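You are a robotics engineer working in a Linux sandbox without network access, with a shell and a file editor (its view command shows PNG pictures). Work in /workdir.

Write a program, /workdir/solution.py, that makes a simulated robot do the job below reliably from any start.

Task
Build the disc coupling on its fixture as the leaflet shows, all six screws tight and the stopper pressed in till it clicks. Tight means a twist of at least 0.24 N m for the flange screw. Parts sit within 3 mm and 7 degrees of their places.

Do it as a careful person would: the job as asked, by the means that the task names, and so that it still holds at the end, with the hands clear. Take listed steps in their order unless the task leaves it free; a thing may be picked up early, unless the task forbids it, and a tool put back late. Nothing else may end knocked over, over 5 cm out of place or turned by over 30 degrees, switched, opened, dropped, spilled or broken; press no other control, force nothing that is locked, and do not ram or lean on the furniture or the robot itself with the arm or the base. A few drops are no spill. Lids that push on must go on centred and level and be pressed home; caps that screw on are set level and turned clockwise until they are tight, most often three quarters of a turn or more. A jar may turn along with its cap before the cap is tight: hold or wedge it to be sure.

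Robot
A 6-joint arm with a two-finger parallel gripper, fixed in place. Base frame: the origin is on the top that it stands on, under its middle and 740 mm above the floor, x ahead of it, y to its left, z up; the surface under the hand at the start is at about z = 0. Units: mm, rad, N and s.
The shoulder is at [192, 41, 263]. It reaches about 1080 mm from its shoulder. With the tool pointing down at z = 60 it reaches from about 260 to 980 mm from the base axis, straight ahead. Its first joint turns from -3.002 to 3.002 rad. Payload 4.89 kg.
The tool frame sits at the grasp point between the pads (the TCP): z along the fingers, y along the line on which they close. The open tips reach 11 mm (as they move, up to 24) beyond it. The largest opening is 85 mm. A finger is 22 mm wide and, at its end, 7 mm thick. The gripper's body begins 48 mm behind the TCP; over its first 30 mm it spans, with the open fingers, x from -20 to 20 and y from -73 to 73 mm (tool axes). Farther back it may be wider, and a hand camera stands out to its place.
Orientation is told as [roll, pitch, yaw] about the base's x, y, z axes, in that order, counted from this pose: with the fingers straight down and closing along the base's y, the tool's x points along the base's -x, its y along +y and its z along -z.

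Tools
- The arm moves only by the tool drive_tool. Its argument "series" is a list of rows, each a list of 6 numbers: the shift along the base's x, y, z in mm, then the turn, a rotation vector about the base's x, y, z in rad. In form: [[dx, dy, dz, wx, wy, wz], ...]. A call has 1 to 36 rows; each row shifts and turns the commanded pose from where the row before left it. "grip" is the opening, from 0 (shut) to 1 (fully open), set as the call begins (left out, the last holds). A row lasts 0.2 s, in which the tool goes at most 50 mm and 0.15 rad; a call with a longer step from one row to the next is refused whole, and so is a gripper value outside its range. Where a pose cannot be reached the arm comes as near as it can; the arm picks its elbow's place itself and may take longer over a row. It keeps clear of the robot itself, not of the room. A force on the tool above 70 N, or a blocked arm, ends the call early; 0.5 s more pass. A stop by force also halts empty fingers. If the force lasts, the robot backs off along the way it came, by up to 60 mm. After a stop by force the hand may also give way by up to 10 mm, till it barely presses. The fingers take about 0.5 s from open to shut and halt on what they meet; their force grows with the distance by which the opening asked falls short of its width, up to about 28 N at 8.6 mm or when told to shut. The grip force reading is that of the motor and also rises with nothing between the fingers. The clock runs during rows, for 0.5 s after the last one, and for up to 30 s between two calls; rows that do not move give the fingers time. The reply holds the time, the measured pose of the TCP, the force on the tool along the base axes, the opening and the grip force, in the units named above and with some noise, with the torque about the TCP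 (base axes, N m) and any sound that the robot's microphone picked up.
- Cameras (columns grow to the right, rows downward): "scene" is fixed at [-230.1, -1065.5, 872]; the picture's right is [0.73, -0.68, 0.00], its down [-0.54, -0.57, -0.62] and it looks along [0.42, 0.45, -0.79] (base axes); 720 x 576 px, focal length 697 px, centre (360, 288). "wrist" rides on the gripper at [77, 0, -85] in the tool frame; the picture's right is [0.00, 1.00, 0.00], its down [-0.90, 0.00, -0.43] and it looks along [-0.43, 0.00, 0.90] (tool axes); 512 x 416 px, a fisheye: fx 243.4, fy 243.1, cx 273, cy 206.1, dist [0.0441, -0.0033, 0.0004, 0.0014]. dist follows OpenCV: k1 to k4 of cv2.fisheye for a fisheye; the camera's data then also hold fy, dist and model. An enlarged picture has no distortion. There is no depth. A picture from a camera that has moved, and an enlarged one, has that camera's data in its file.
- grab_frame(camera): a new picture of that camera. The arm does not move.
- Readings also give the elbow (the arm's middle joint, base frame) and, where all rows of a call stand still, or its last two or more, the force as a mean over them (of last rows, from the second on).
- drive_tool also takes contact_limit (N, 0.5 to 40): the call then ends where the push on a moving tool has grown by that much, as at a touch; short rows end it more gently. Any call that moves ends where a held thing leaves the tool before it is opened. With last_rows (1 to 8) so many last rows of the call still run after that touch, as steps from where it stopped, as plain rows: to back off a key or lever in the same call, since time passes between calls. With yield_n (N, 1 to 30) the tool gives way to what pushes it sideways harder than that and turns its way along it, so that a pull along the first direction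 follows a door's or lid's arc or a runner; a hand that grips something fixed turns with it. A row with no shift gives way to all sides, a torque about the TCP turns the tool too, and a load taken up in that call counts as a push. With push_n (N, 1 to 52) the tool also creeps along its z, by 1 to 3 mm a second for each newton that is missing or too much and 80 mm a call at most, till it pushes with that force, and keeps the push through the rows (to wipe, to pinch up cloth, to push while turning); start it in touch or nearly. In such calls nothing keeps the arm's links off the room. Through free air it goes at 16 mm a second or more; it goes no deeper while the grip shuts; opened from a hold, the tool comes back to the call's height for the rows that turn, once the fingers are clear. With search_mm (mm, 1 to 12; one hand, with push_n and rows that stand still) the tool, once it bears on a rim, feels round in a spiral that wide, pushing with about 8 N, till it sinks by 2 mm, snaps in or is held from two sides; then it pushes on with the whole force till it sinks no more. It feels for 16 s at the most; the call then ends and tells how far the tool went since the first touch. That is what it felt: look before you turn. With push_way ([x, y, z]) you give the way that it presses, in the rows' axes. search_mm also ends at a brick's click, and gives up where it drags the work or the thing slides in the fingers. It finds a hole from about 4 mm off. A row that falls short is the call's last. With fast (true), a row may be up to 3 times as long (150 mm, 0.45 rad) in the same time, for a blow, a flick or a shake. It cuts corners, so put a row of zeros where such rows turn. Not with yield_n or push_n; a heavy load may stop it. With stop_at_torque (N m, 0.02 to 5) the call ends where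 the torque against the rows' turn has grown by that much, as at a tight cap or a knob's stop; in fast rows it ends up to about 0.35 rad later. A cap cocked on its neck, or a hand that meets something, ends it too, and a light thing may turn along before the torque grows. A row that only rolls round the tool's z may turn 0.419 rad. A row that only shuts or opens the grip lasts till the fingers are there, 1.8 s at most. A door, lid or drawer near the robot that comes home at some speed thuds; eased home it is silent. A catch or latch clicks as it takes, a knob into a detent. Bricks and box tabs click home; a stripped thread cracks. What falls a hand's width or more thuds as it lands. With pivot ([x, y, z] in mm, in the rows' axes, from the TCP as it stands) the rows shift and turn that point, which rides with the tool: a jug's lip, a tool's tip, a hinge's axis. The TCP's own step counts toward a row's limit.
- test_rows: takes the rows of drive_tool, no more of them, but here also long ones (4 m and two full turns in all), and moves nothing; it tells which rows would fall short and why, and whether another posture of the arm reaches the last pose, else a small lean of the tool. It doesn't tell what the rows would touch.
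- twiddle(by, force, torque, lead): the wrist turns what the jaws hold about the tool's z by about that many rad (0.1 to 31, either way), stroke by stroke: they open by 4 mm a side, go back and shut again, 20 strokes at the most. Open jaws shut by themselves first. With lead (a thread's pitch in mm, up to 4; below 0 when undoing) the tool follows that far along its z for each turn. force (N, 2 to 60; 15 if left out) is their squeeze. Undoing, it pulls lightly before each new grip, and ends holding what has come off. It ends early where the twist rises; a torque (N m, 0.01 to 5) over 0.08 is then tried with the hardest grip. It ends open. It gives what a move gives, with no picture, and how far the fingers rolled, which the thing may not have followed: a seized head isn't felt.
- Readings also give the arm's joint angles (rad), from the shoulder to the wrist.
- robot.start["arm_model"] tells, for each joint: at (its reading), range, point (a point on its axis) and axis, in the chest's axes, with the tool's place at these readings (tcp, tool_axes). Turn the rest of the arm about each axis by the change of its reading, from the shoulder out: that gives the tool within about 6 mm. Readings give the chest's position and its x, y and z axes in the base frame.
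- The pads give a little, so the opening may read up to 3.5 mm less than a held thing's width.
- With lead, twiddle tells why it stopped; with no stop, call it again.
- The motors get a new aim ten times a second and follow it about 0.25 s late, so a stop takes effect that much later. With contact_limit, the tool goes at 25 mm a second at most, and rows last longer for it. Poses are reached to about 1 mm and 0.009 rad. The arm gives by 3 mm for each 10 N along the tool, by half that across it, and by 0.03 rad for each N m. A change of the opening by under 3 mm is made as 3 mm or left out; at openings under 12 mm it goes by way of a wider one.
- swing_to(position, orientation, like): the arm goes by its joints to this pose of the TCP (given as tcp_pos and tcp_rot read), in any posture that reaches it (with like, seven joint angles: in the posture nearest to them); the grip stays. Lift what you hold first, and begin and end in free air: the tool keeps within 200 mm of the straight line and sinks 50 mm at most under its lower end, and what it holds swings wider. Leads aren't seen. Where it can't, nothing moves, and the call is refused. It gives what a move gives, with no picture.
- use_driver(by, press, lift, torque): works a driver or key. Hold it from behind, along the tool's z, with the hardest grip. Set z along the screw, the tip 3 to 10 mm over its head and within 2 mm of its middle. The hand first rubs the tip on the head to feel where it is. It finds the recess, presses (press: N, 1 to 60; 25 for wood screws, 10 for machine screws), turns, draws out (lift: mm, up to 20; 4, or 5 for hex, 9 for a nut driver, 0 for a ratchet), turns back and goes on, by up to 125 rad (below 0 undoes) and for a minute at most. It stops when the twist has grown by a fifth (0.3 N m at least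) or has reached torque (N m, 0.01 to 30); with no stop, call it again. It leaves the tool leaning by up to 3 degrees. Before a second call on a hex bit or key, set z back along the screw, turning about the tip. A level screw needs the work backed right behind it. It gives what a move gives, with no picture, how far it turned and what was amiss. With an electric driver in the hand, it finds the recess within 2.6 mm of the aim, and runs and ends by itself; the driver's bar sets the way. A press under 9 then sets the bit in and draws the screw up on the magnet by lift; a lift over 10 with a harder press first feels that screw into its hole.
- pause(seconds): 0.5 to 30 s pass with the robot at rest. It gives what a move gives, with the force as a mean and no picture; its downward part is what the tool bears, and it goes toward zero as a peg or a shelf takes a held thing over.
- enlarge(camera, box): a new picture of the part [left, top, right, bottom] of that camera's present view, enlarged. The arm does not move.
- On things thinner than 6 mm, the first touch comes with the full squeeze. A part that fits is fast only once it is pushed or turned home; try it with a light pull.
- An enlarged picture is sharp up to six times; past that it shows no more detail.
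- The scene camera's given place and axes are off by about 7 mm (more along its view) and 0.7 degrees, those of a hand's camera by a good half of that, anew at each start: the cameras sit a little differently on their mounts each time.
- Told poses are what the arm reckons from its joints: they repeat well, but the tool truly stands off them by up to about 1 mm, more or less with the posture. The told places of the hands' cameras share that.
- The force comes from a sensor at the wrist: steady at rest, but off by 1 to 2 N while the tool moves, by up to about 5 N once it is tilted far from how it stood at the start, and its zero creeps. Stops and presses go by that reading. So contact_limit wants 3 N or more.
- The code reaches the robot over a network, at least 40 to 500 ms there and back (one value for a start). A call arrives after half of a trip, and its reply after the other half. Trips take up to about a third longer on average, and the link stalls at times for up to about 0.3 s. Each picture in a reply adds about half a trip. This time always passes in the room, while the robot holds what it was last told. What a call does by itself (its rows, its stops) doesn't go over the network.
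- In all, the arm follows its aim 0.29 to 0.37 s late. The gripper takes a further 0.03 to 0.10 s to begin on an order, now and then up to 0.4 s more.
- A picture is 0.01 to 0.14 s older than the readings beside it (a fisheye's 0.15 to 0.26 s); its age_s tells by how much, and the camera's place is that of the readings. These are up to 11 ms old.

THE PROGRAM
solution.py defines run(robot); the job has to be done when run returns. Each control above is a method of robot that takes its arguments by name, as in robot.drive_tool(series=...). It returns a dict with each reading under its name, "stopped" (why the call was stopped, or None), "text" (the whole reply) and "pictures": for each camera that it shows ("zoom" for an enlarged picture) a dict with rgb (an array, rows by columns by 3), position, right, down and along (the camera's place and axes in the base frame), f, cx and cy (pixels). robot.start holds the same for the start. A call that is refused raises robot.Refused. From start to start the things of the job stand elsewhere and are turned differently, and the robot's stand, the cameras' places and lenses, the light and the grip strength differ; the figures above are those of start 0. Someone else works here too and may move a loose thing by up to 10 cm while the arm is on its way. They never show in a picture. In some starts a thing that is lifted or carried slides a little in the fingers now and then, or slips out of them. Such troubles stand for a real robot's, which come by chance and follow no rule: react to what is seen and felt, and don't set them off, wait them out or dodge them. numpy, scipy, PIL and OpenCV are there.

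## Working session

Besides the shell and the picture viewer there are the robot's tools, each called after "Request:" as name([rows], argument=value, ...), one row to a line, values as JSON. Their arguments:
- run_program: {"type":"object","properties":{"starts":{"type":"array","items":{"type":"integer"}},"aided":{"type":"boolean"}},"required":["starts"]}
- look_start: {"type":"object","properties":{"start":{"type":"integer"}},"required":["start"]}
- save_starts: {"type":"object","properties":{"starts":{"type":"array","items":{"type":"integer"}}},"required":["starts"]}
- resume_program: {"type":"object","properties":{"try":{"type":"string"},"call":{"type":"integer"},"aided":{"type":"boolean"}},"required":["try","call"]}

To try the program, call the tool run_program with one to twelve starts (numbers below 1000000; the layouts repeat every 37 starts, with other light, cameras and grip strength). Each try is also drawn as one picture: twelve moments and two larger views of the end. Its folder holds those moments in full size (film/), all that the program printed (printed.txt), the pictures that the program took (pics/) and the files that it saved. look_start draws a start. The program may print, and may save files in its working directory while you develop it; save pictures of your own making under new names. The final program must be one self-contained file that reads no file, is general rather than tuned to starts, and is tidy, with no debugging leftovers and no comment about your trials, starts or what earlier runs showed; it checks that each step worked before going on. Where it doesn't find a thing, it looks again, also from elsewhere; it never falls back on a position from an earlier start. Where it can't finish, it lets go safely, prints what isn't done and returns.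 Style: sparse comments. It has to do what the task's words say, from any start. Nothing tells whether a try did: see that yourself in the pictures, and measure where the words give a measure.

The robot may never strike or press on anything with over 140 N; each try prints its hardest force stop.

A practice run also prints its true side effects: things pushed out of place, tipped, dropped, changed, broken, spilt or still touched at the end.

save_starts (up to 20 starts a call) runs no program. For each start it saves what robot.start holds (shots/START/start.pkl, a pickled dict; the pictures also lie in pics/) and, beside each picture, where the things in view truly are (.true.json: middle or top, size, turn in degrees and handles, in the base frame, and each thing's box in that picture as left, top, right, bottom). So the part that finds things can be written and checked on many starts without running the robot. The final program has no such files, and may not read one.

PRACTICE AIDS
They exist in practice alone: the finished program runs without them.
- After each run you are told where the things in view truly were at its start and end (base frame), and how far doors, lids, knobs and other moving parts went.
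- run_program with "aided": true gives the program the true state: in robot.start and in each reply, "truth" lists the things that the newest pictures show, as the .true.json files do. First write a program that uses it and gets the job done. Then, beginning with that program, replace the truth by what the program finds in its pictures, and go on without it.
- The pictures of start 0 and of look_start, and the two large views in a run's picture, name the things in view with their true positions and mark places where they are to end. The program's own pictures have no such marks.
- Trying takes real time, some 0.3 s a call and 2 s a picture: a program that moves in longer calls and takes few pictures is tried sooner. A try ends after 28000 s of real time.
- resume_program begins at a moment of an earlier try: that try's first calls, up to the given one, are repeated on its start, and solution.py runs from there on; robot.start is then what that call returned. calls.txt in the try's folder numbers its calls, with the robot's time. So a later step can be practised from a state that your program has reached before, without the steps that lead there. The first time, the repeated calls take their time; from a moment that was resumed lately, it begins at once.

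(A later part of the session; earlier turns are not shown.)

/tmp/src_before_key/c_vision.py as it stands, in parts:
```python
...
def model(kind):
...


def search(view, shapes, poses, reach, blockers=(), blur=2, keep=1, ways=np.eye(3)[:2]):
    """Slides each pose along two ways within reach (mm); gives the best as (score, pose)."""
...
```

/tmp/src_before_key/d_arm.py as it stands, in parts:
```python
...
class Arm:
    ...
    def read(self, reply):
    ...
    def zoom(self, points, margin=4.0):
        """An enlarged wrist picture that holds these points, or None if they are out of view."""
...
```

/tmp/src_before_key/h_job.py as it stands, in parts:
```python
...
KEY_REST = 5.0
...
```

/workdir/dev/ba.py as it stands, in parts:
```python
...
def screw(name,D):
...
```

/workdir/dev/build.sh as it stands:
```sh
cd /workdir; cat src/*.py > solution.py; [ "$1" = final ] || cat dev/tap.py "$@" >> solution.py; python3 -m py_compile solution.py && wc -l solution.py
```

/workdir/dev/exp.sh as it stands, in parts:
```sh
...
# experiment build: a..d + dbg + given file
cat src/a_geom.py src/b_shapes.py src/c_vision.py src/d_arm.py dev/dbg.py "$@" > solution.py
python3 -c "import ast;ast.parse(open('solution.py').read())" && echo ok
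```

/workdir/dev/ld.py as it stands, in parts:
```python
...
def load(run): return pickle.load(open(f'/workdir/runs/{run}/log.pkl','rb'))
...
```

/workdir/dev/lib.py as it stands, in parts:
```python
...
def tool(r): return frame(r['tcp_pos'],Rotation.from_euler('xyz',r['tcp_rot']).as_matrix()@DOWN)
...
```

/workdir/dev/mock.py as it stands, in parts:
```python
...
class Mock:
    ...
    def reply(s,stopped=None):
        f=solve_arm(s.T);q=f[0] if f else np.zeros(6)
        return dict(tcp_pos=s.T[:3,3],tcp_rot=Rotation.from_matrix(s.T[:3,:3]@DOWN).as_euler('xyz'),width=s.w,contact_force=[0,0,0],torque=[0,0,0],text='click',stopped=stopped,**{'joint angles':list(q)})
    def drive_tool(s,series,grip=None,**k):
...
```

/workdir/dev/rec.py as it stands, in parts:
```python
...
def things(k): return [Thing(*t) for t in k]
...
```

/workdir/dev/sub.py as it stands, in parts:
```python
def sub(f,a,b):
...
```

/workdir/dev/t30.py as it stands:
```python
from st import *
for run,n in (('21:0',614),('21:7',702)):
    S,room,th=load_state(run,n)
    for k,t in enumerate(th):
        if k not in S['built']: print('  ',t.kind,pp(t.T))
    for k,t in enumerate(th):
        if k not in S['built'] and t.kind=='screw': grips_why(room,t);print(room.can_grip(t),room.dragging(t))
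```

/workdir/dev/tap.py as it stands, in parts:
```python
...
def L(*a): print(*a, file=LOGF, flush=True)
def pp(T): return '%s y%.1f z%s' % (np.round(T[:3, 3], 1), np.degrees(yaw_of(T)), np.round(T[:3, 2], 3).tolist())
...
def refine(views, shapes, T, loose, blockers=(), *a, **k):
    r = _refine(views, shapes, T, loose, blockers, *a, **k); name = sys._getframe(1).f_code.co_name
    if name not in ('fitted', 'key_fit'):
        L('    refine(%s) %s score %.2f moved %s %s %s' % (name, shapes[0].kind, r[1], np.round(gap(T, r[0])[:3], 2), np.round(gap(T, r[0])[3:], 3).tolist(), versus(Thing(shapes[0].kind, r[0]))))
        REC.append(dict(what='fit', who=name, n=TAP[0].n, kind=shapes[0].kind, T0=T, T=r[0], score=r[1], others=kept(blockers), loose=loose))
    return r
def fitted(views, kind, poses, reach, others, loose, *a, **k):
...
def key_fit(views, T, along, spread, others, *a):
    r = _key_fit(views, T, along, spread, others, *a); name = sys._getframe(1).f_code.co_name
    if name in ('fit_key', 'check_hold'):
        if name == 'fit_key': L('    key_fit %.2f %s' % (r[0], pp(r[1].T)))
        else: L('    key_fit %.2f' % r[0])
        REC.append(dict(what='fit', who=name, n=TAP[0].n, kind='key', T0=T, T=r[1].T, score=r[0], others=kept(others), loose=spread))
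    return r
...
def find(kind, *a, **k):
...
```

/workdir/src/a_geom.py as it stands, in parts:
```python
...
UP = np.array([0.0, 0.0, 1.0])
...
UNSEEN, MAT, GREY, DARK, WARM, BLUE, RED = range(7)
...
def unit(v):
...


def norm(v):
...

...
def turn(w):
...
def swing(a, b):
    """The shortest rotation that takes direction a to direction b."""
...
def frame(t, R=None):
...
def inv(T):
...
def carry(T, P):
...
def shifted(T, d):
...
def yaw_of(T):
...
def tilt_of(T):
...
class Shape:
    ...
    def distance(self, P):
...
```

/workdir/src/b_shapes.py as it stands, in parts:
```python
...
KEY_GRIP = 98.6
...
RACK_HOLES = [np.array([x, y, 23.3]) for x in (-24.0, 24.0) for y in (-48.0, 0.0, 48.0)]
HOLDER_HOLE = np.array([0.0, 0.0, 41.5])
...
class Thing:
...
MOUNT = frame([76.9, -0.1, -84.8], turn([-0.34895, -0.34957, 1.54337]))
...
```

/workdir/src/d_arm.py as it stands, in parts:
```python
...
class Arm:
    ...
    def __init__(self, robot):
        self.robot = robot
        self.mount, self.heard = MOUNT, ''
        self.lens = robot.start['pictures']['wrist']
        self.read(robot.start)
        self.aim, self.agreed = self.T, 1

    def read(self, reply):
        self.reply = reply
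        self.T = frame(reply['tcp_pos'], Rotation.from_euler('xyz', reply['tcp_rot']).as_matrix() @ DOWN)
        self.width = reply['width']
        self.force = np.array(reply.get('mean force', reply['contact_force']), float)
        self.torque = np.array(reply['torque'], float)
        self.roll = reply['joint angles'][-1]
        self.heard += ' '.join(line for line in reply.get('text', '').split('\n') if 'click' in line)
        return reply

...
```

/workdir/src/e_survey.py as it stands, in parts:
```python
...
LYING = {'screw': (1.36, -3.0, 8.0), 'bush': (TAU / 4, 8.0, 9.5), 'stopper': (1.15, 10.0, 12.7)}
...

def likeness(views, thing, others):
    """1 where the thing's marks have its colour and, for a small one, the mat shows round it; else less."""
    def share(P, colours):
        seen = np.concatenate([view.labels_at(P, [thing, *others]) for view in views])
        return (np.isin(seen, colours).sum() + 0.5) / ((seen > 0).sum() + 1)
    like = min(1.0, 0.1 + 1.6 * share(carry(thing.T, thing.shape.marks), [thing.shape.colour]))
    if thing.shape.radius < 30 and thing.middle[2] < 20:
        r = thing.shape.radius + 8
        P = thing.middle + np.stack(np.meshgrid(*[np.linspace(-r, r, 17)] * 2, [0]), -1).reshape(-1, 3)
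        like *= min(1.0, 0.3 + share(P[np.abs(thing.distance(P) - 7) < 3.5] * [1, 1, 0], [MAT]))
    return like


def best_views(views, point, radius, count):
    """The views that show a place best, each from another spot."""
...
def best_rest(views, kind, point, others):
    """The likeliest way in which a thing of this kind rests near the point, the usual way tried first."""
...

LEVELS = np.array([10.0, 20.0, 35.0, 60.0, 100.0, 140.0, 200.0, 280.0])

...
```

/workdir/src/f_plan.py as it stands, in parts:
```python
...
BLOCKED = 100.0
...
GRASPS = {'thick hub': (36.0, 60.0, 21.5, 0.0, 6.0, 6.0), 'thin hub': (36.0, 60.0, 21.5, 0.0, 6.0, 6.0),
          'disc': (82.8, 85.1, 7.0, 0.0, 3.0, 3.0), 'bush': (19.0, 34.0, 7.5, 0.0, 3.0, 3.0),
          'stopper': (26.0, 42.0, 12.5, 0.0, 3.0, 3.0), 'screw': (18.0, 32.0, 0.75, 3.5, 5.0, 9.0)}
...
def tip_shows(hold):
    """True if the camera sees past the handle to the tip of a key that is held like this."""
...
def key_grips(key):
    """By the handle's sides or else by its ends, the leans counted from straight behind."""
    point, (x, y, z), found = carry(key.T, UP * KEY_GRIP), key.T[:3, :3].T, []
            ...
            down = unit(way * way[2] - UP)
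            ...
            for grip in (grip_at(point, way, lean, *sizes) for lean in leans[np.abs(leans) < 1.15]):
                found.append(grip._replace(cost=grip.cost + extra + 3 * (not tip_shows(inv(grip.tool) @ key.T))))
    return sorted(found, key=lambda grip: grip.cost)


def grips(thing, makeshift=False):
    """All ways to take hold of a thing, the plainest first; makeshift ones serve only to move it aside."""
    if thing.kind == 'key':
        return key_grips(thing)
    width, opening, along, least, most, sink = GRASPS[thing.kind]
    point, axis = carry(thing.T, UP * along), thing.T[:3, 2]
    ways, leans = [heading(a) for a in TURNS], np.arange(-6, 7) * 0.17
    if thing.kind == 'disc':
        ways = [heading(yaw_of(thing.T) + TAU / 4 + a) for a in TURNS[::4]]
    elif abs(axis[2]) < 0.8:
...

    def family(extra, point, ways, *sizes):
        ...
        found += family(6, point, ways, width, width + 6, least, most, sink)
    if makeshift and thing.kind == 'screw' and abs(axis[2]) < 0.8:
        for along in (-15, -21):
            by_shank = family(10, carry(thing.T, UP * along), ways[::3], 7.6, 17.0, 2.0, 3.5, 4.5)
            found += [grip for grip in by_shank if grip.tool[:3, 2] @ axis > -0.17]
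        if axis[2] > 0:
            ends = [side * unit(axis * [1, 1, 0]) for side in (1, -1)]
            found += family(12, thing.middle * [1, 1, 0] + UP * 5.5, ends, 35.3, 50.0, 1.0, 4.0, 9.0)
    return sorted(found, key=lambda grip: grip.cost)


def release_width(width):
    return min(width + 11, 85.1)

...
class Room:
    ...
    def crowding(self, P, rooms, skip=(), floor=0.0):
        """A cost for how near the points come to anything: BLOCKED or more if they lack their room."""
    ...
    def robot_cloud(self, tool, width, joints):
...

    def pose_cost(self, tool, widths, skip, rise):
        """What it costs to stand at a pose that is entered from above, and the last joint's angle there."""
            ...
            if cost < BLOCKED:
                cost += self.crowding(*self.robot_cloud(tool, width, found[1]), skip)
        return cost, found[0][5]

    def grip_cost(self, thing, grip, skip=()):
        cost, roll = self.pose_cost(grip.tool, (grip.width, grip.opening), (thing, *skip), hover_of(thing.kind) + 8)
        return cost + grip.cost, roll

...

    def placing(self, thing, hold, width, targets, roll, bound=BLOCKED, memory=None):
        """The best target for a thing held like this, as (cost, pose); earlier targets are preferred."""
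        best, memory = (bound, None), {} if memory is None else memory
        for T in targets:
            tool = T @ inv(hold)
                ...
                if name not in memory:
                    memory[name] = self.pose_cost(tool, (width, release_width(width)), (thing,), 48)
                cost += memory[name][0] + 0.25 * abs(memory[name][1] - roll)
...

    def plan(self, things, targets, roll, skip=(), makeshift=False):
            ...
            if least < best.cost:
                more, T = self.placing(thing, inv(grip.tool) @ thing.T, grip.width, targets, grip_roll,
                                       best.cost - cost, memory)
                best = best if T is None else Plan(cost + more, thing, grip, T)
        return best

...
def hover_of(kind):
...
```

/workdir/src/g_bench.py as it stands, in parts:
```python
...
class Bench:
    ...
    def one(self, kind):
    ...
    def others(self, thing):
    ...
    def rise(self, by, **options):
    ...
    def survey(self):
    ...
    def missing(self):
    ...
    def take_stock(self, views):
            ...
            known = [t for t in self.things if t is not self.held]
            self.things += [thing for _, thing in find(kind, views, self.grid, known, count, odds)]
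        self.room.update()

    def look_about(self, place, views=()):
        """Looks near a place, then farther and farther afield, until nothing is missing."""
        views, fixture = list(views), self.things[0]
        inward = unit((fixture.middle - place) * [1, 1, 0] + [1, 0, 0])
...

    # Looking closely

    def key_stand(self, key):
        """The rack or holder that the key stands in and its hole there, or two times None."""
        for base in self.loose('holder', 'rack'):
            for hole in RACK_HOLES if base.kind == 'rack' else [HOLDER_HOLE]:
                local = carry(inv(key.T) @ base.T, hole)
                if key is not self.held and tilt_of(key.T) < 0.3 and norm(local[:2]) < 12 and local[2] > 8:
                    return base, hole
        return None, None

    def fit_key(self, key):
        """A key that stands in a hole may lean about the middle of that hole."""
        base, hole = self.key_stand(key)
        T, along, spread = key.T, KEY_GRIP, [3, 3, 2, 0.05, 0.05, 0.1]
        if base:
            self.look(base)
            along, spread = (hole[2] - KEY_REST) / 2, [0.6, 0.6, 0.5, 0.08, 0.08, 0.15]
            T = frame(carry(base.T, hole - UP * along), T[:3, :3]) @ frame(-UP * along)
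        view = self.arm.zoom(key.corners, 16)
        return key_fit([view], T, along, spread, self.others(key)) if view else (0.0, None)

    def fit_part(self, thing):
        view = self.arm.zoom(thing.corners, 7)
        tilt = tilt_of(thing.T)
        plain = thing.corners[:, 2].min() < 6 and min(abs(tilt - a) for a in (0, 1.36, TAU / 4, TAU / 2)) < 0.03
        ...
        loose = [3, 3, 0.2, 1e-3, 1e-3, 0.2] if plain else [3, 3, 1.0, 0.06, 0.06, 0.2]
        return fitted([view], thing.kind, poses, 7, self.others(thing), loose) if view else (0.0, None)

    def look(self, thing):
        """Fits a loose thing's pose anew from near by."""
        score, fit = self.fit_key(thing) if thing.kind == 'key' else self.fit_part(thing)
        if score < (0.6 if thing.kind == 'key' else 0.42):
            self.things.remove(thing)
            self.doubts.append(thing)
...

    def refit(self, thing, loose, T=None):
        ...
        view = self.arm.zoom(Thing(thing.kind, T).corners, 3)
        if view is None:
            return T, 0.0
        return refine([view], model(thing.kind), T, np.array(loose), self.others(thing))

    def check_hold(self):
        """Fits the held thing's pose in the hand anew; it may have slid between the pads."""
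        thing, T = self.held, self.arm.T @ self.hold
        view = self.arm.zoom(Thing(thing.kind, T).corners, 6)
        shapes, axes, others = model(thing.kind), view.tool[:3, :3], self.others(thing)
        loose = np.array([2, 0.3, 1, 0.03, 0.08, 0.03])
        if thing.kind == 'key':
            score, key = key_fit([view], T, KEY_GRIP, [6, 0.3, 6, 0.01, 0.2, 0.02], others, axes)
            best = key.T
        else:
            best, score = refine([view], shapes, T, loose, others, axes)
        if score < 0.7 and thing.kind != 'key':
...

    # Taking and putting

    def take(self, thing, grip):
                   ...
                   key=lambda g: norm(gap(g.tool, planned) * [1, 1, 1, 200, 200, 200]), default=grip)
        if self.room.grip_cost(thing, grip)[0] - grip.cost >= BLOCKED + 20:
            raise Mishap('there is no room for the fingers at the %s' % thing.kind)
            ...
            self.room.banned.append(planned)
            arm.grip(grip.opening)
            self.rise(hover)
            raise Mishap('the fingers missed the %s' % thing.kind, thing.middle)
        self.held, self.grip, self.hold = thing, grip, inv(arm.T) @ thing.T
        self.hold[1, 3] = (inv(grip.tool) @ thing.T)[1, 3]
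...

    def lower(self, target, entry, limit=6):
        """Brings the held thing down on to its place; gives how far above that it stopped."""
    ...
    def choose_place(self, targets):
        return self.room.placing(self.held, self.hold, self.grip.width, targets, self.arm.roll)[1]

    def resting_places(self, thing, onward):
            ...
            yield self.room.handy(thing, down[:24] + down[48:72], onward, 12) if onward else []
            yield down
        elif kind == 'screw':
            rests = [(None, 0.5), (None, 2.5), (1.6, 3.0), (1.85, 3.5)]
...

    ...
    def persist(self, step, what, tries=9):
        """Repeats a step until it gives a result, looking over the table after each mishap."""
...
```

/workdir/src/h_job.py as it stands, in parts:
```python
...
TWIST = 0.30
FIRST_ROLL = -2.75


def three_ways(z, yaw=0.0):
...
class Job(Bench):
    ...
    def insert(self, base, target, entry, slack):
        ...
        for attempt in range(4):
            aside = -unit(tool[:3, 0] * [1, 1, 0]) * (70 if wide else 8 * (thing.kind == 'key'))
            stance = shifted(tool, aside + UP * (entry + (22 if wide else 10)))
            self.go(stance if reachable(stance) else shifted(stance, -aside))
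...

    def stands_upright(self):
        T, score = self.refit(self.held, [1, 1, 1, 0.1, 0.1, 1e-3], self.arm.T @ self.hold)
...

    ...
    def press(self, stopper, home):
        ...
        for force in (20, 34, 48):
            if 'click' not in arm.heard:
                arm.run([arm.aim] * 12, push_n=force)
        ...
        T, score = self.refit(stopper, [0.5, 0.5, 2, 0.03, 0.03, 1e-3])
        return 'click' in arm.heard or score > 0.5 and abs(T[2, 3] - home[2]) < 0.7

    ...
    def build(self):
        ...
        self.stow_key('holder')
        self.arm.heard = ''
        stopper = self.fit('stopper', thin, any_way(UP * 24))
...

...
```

```bash
cd /workdir/dev && python3 - <<'E'
from sub import sub
# sound
sub('d_arm.py',"""self.heard += ' '.join(line for line in reply.get('text', '').split('\\n') if 'click' in line)""",
"""self.clicked |= any(line.startswith('heard') and ('snap' in line or 'click' in line)
                            for line in reply.get('text', '').split('\\n'))""")
sub('d_arm.py',"self.mount, self.heard = MOUNT, ''","self.mount, self.clicked = MOUNT, False")
sub('h_job.py',"if 'click' not in arm.heard:","if not arm.clicked:")
sub('h_job.py',"return 'click' in arm.heard or score","return arm.clicked or score")
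sub('h_job.py',"self.arm.heard = ''","self.arm.clicked = False")
# grips
sub('f_plan.py',"""    if makeshift and thing.kind == 'screw' and abs(axis[2]) < 0.8:
        for along in (-15, -21):""","""    if makeshift and thing.kind == 'screw' and abs(axis[2]) < 0.8:
        aslant = [turn(axis * roll) @ way for way in ways[::3] for roll in (0.2, -0.2, 0.3, -0.3)]
        found += family(6, point, aslant, width, width + 6, 2.5, most, sink)
        for along in (-15, -21):""")
sub('f_plan.py',"""ends, 35.3, 50.0, 1.0, 4.0, 9.0)
""","""ends, 35.3, 50.0, 1.0, 4.0, 9.0)
    if makeshift and thing.kind in LYING:
        level = [grip for grip in found if abs(grip.tool[2, 0]) < 0.05]
        found += [grip._replace(tool=grip.tool @ frame([x, 0, 0]), cost=grip.cost + 5)
                  for grip in level for x in (-6.5, 6.5)]
""")
sub('f_plan.py',"extra + 3 * (not tip_shows","extra + 15 * (not tip_shows")
# give
sub('f_plan.py',"def pose_cost(self, tool, widths, skip, rise):","def pose_cost(self, tool, widths, skip, rise, give=0.0):")
sub('f_plan.py',"""                cost += self.crowding(*self.robot_cloud(tool, width, found[1]), skip)
""","""                P, rooms = self.robot_cloud(tool, width, found[1])
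                cost += self.crowding(P, rooms - give, skip)
""")
sub('f_plan.py',"""    def grip_cost(self, thing, grip, skip=()):
        cost, roll = self.pose_cost(grip.tool, (grip.width, grip.opening), (thing, *skip), hover_of(thing.kind) + 8)
""","""    def grip_cost(self, thing, grip, skip=(), give=0.0):
        widths = grip.width, grip.opening
        cost, roll = self.pose_cost(grip.tool, widths, (thing, *skip), hover_of(thing.kind) + 8, give)
""")
sub('f_plan.py',"""    def placing(self, thing, hold, width, targets, roll, bound=BLOCKED, memory=None):
        \"\"\"The best target for a thing held like this, as (cost, pose); earlier targets are preferred.\"\"\"
        best, memory = (bound, None), {} if memory is None else memory
""","""    def placing(self, thing, hold, width, targets, roll, memory, bound=BLOCKED, give=0.0):
        \"\"\"The best target for a thing held like this, as (cost, pose); low targets are preferred.\"\"\"
        best = (bound, None)
""")
sub('f_plan.py',"(thing,), 48)","(thing,), 48, give)")
sub('f_plan.py',"""                more, T = self.placing(thing, inv(grip.tool) @ thing.T, grip.width, targets, grip_roll,
                                       best.cost - cost, memory)
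""","""                hold = inv(grip.tool) @ thing.T
                more, T = self.placing(thing, hold, grip.width, targets, grip_roll, memory, best.cost - cost)
""")
sub('g_bench.py',"targets, self.arm.roll)[1]","targets, self.arm.roll, {}, give=1.0)[1]")
sub('g_bench.py',"if self.room.grip_cost(thing, grip)[0] - grip.cost >= BLOCKED + 20:","if self.room.grip_cost(thing, grip, give=1.0)[0] >= BLOCKED:")
sub('g_bench.py',"""            arm.grip(grip.opening)
            self.rise(hover)
""","""            arm.grip(grip.opening)
            self.rise(hover)
            self.things.remove(thing)
""")
sub('g_bench.py',"""            yield down
        elif kind == 'screw':""","""            yield [shifted(T, UP * lift) for lift in (0, 6) for T in down]
        elif kind == 'screw':""")
# propped screws
sub('e_survey.py','''def likeness(views, thing, others):''','''def is_propped(screw, others):
    """True if something bears a lying screw both near its head and along its shank."""
    along, r = np.r_[7, 1, -3:-28:-3], np.r_[6.5, 9, [3.8] * 9]
    P = carry(screw.T, along[:, None] * UP) - (r[:, None] + 1.2) * UP
    borne = np.min([P[:, 2], *(t.distance(P) for t in others)], axis=0) < 1.5
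    return borne[:3].any() and borne[3:].any()


def likeness(views, thing, others):''')
sub('e_survey.py','''[1, 1, 0], [MAT]))
    return like''','''[1, 1, 0], [MAT]))
    if thing.kind == 'screw' and abs(thing.T[2, 2]) < 0.8 and not is_propped(thing, others):
        like *= 0.75
    return like''')
# close looks
sub('g_bench.py','''        return fitted([view], thing.kind, poses, 7, self.others(thing), loose) if view else (0.0, None)
''','''        if view is None:
            return 0.0, None
        score, fit = fitted([view], thing.kind, poses, 7, self.others(thing), loose)
        if thing.kind in LYING and score < 0.6:
            rival, other = best_rest([view], thing.kind, thing.middle * [1, 1, 0], self.others(thing))
            return (rival, other) if rival > score + 0.1 else (score, fit)
        return score, fit
''')
sub('g_bench.py',open('/workdir/src/g_bench.py').read().split('    def check_hold(self):\n')[1].split('    # Taking and putting')[0],'''        """Fits the held thing's pose in the hand anew; it may have slid between the pads."""
        thing = self.held
        view = self.arm.zoom(Thing(thing.kind, self.arm.T @ self.hold).corners, 6)
        fit = held_key if thing.kind == 'key' else held_part
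        score, T = fit(view, Thing(thing.kind, view.tool @ self.hold), self.others(thing))
        if score > 0.3:
            self.hold = inv(view.tool) @ T
        return score > 0.3

''')
sub('e_survey.py','''LEVELS = np.array''','''def held_key(view, key, others):
    """The key's (score, pose) in the hand; the pads keep its handle flat between them."""
    hold = inv(view.tool) @ key.T
    k = np.abs(hold[1, :2]).argmax()
    hold = frame(hold[:3, 3] * [1, 0, 1], swing(hold[:3, k], [0, hold[1, k], 0]) @ hold[:3, :3])
    spread = [6, 0.3, 6, 0.003, 0.2, 0.003]
    score, key = key_fit([view], view.tool @ hold, KEY_GRIP, spread, others, view.tool[:3, :3])
    return score, key.T


def held_part(view, thing, others):
    """A part's (score, pose) in the hand. A picture hardly tells its distance, so a slide is sought along the pads."""
    shapes, (_, closing, along) = model(thing.kind), view.tool[:3, :3].T
    across = unit(np.cross(closing, thing.middle - view.eye))
    axes, loose = np.column_stack([across, closing, np.cross(across, closing)]), np.array([1, .3, .2, .01, .02, .01])
    best, score = refine([view], shapes, thing.T, loose, others, axes)
    if score < 0.65:
        pivot = carry(thing.T, UP * GRASPS[thing.kind][2])
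        poses = [frame(pivot, turn(closing * a)) @ frame(-pivot) @ thing.T for a in np.arange(-8, 9) * 0.05]
        for _, T in search(view, shapes, poses, 8, others, 5, 3, np.array([along, 0.1 * closing])):
            T, rival = refine([view], shapes, T, loose, others, axes)
            if rival > score + 0.15:
                best, score = T, rival
    return score, best


LEVELS = np.array''')
# key in a hole
sub('g_bench.py',open('/workdir/src/g_bench.py').read().split('    # Looking closely\n\n')[1].split('    def fit_part')[0],'''    def key_stand(self, key):
        """The rack or holder that the key stands in and its hole there, or two times None."""
        holes = [(base, hole) for base in self.loose('holder', 'rack')
                 for hole in (RACK_HOLES if base.kind == 'rack' else [HOLDER_HOLE])]
        if holes and key is not self.held and tilt_of(key.T) < 0.5 and key.T[2, 3] < 20:
            away = [norm((carry(base.T, hole) - key.middle)[:2]) for base, hole in holes]
            if min(away) < 24:
                return holes[np.argmin(away)]
        return None, None

    def fit_key(self, key, views):
        """A key that stands in a hole may lean about the middle of that hole."""
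        base, hole = self.key_stand(key)
        T, along, spread = key.T, KEY_GRIP, [3, 3, 2, 0.05, 0.05, 0.1]
        if base:
            along, spread = (hole[2] - KEY_REST) / 2, [0.6, 0.6, 0.5, 0.08, 0.08, 0.15]
            R = T[:3, :3] if tilt_of(T) < 0.15 else turn(UP * yaw_of(T))
            T = frame(carry(base.T, hole - UP * along), R) @ frame(-UP * along)
        return key_fit(views, T, along, spread, self.others(key))

''')
sub('g_bench.py','''    def fit_part(self, thing):
        view = self.arm.zoom(thing.corners, 7)
''','''    def fit_part(self, thing, view):
''')
sub('g_bench.py','''        if view is None:
            return 0.0, None
        score, fit = fitted''','''        score, fit = fitted''')
sub('g_bench.py','''        score, fit = self.fit_key(thing) if thing.kind == 'key' else self.fit_part(thing)
        if score < (0.6 if thing.kind == 'key' else 0.42):
''','''        is_key, score = thing.kind == 'key', 0.0
        if is_key and self.key_stand(thing)[0]:
            self.look(self.key_stand(thing)[0])
        view = self.arm.zoom(thing.corners, 16 if is_key else 7)
        if view:
            score, fit = self.fit_key(thing, [view]) if is_key else self.fit_part(thing, view)
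        if score < (0.6 if is_key else 0.42):
''')
sub('g_bench.py','''            self.things += [thing for _, thing in find(kind, views, self.grid, known, count, odds)]
''','''            self.things += [thing for _, thing in find(kind, views, self.grid, known, count, odds)]
        for key in self.loose('key'):
            chosen = best_views(views, key.middle, 60, 3)
            if len(chosen) > 1 and self.key_stand(key)[0]:
                key.T = self.fit_key(key, chosen)[1].T
''')
# taps
sub('h_job.py','''            aside = -unit(tool[:3, 0] * [1, 1, 0]) * (70 if wide else 8 * (thing.kind == 'key'))
''','''            aside = -unit(tool[:3, 0] * [1, 1, 0]) * 70 * wide
            if thing.kind == 'key':
                aside = -8 * unit(tool[:3, 0] * [1, 1, 0]) if tip_shows(self.hold) else 45 * tool[:3, 1]
''')
sub('h_job.py','''            if thing.kind == 'key':
                for x, y in ((1.7, 0), (-1.7, 0), (0, 1.5), (0, -1.5), (3.4, 0), (-3.4, 0)):
                    if left > slack:
                        self.rise(entry + 3 - left, step=5)
                        left = self.lower(shifted(target, target[:3, :2] @ [x, y]), entry)
            elif left > slack and attempt and thing.kind != 'screw':
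''','''            if thing.kind in ('key', 'screw'):
                left = self.feel_in(target, left, slack)
            elif left > slack and attempt:
''')
sub('h_job.py','''    def stands_upright(self):''','''    def feel_in(self, target, left, slack):
        """Taps round the hole until the tip drops in; gives how far above its place the held thing stopped."""
        across = unit(self.arm.aim[:3, 1] * [1, 1, 0])
        for a, b in TAPS:
            if left > slack:
                self.rise(3, step=3)
                left = self.lower(shifted(target, a * np.cross(across, UP) + b * across), left - 1)
        return left

    def stands_upright(self):''')
sub('h_job.py','''FIRST_ROLL = -2.75
''','''FIRST_ROLL = -2.75
TAPS = [(1.5, 0), (-1.5, 0), (0, 1.4), (0, -1.4), (2.8, 0), (-2.8, 0)]
''')
E
sed -i "s/text='click'/text='heard: snap'/" mock.py
sed -i "s/if name in ('fit_key', 'check_hold'):/if name == 'held_key': name = 'check_hold'\n    if name in ('fit_key', 'check_hold'):/; s/    if name not in ('fitted', 'key_fit'):/    if name == 'held_part': name = 'check_hold'\n    if name not in ('fitted', 'key_fit'):/" tap.py
cd /workdir; bash dev/build.sh; cd dev; python3 t30.py 2>&1 | cut -c1-150 | grep -v "^   [a-z]" | head -24; grep -n "heard" ../runs/021_start29/log.txt | cut -c1-20; grep -rn "heard" /workdir/runs/021_start29/calls.txt | head -3
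```

```text
2336 solution.py
screw [-18.18 303.66   8.77] yaw17.1 z[0.935 0.287 0.209] r978 n 546 reach 33
     16 lean 17 w18/24 {}
     16 lean 18 w18/24 {}
     16 lean 18 w18/24 {}
     16 lean 17 w18/24 {}
     17 lean 18 w18/24 {}
     17 lean 18 w18/24 {}
     17 lean 21 w18/24 {}
     18 lean 21 w18/24 {}
True None
screw [-44.55  93.67   8.36] yaw163.3 z[ 0.886 -0.262 -0.382] r833 n 528 reach 400
     299 lean 26 w8/17 {'thin hub4': '-1.9@[-20. -51. -42.]', 'rack17': '-8.7@[-0. 15. 24.]'}
     301 lean 26 w8/17 {'thin hub4': '-1.9@[ 20.  51. -42.]', 'rack17': '-8.7@[  0. -15.  24.]'}
     316 lean 26 w8/17 {'key1': '-2.3@[ 20.  22. -12.]', 'rack17': '-9.4@[-4. 15. 24.]'}
     318 lean 26 w8/17 {'key1': '-2.3@[-20. -22. -12.]', 'rack17': '-9.4@[  4. -15.  24.]'}
     318 lean 19 w8/17 {'key1': '-1.7@[ 20.  45. -60.]', 'rack17': '-9.5@[ 4. 15. 24.]'}
     320 lean 19 w8/17 {'key1': '-1.7@[-20. -45. -60.]', 'rack17': '-9.5@[ -4. -15.  24.]'}
     325 lean 17 w18/24 {'key1': '-7.8@[ 52.  16. -78.]', 'rack17': '-2.7@[11. 19. 17.]', 'fixture0': '-1.1@[ -3. -26.  15.]'}
     339 lean 20 w18/24 {'thin hub4': '-2.5@[-20. -53. -53.]', 'rack17': '-9.1@[ 7. 19. 24.]', 'table': '-0.1@[-11. -19.  24.]'}
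False None
1666:#823 t1720 pres
```

```bash
cd /workdir && cat > dev/only_survey.py <<'E'


def _build(self):
    self.persist(lambda: self.room or self.survey() or True, 'looking over the table', 2)
    self.key_yaw = self.persist(lambda: [yaw_of(self.one('key').T)], 'finding the key')[0]
    L('KEY', pp(self.one('key').T), 'missing', self.missing())
Job.build = _build
Job.stand_clear = lambda self: None
E
bash dev/build.sh dev/only_survey.py; python3 - <<'E'
import pickle
R=pickle.load(open('/workdir/runs/021_start29/rec.pkl','rb'))
print([r['reply'].keys() for r in R if r['what']=='move' and r['n']==823])
E
```

```text
2344 solution.py
[dict_keys(['stopped', 'time', 'tcp_pos', 'tcp_rot', 'contact_force', 'mean force', 'torque', 'width', 'gripper_force', 'joint angles', 'elbow', "joints allow a turn about the tool's z of", 'chest position', 'chest axes', 'heard'])]
```

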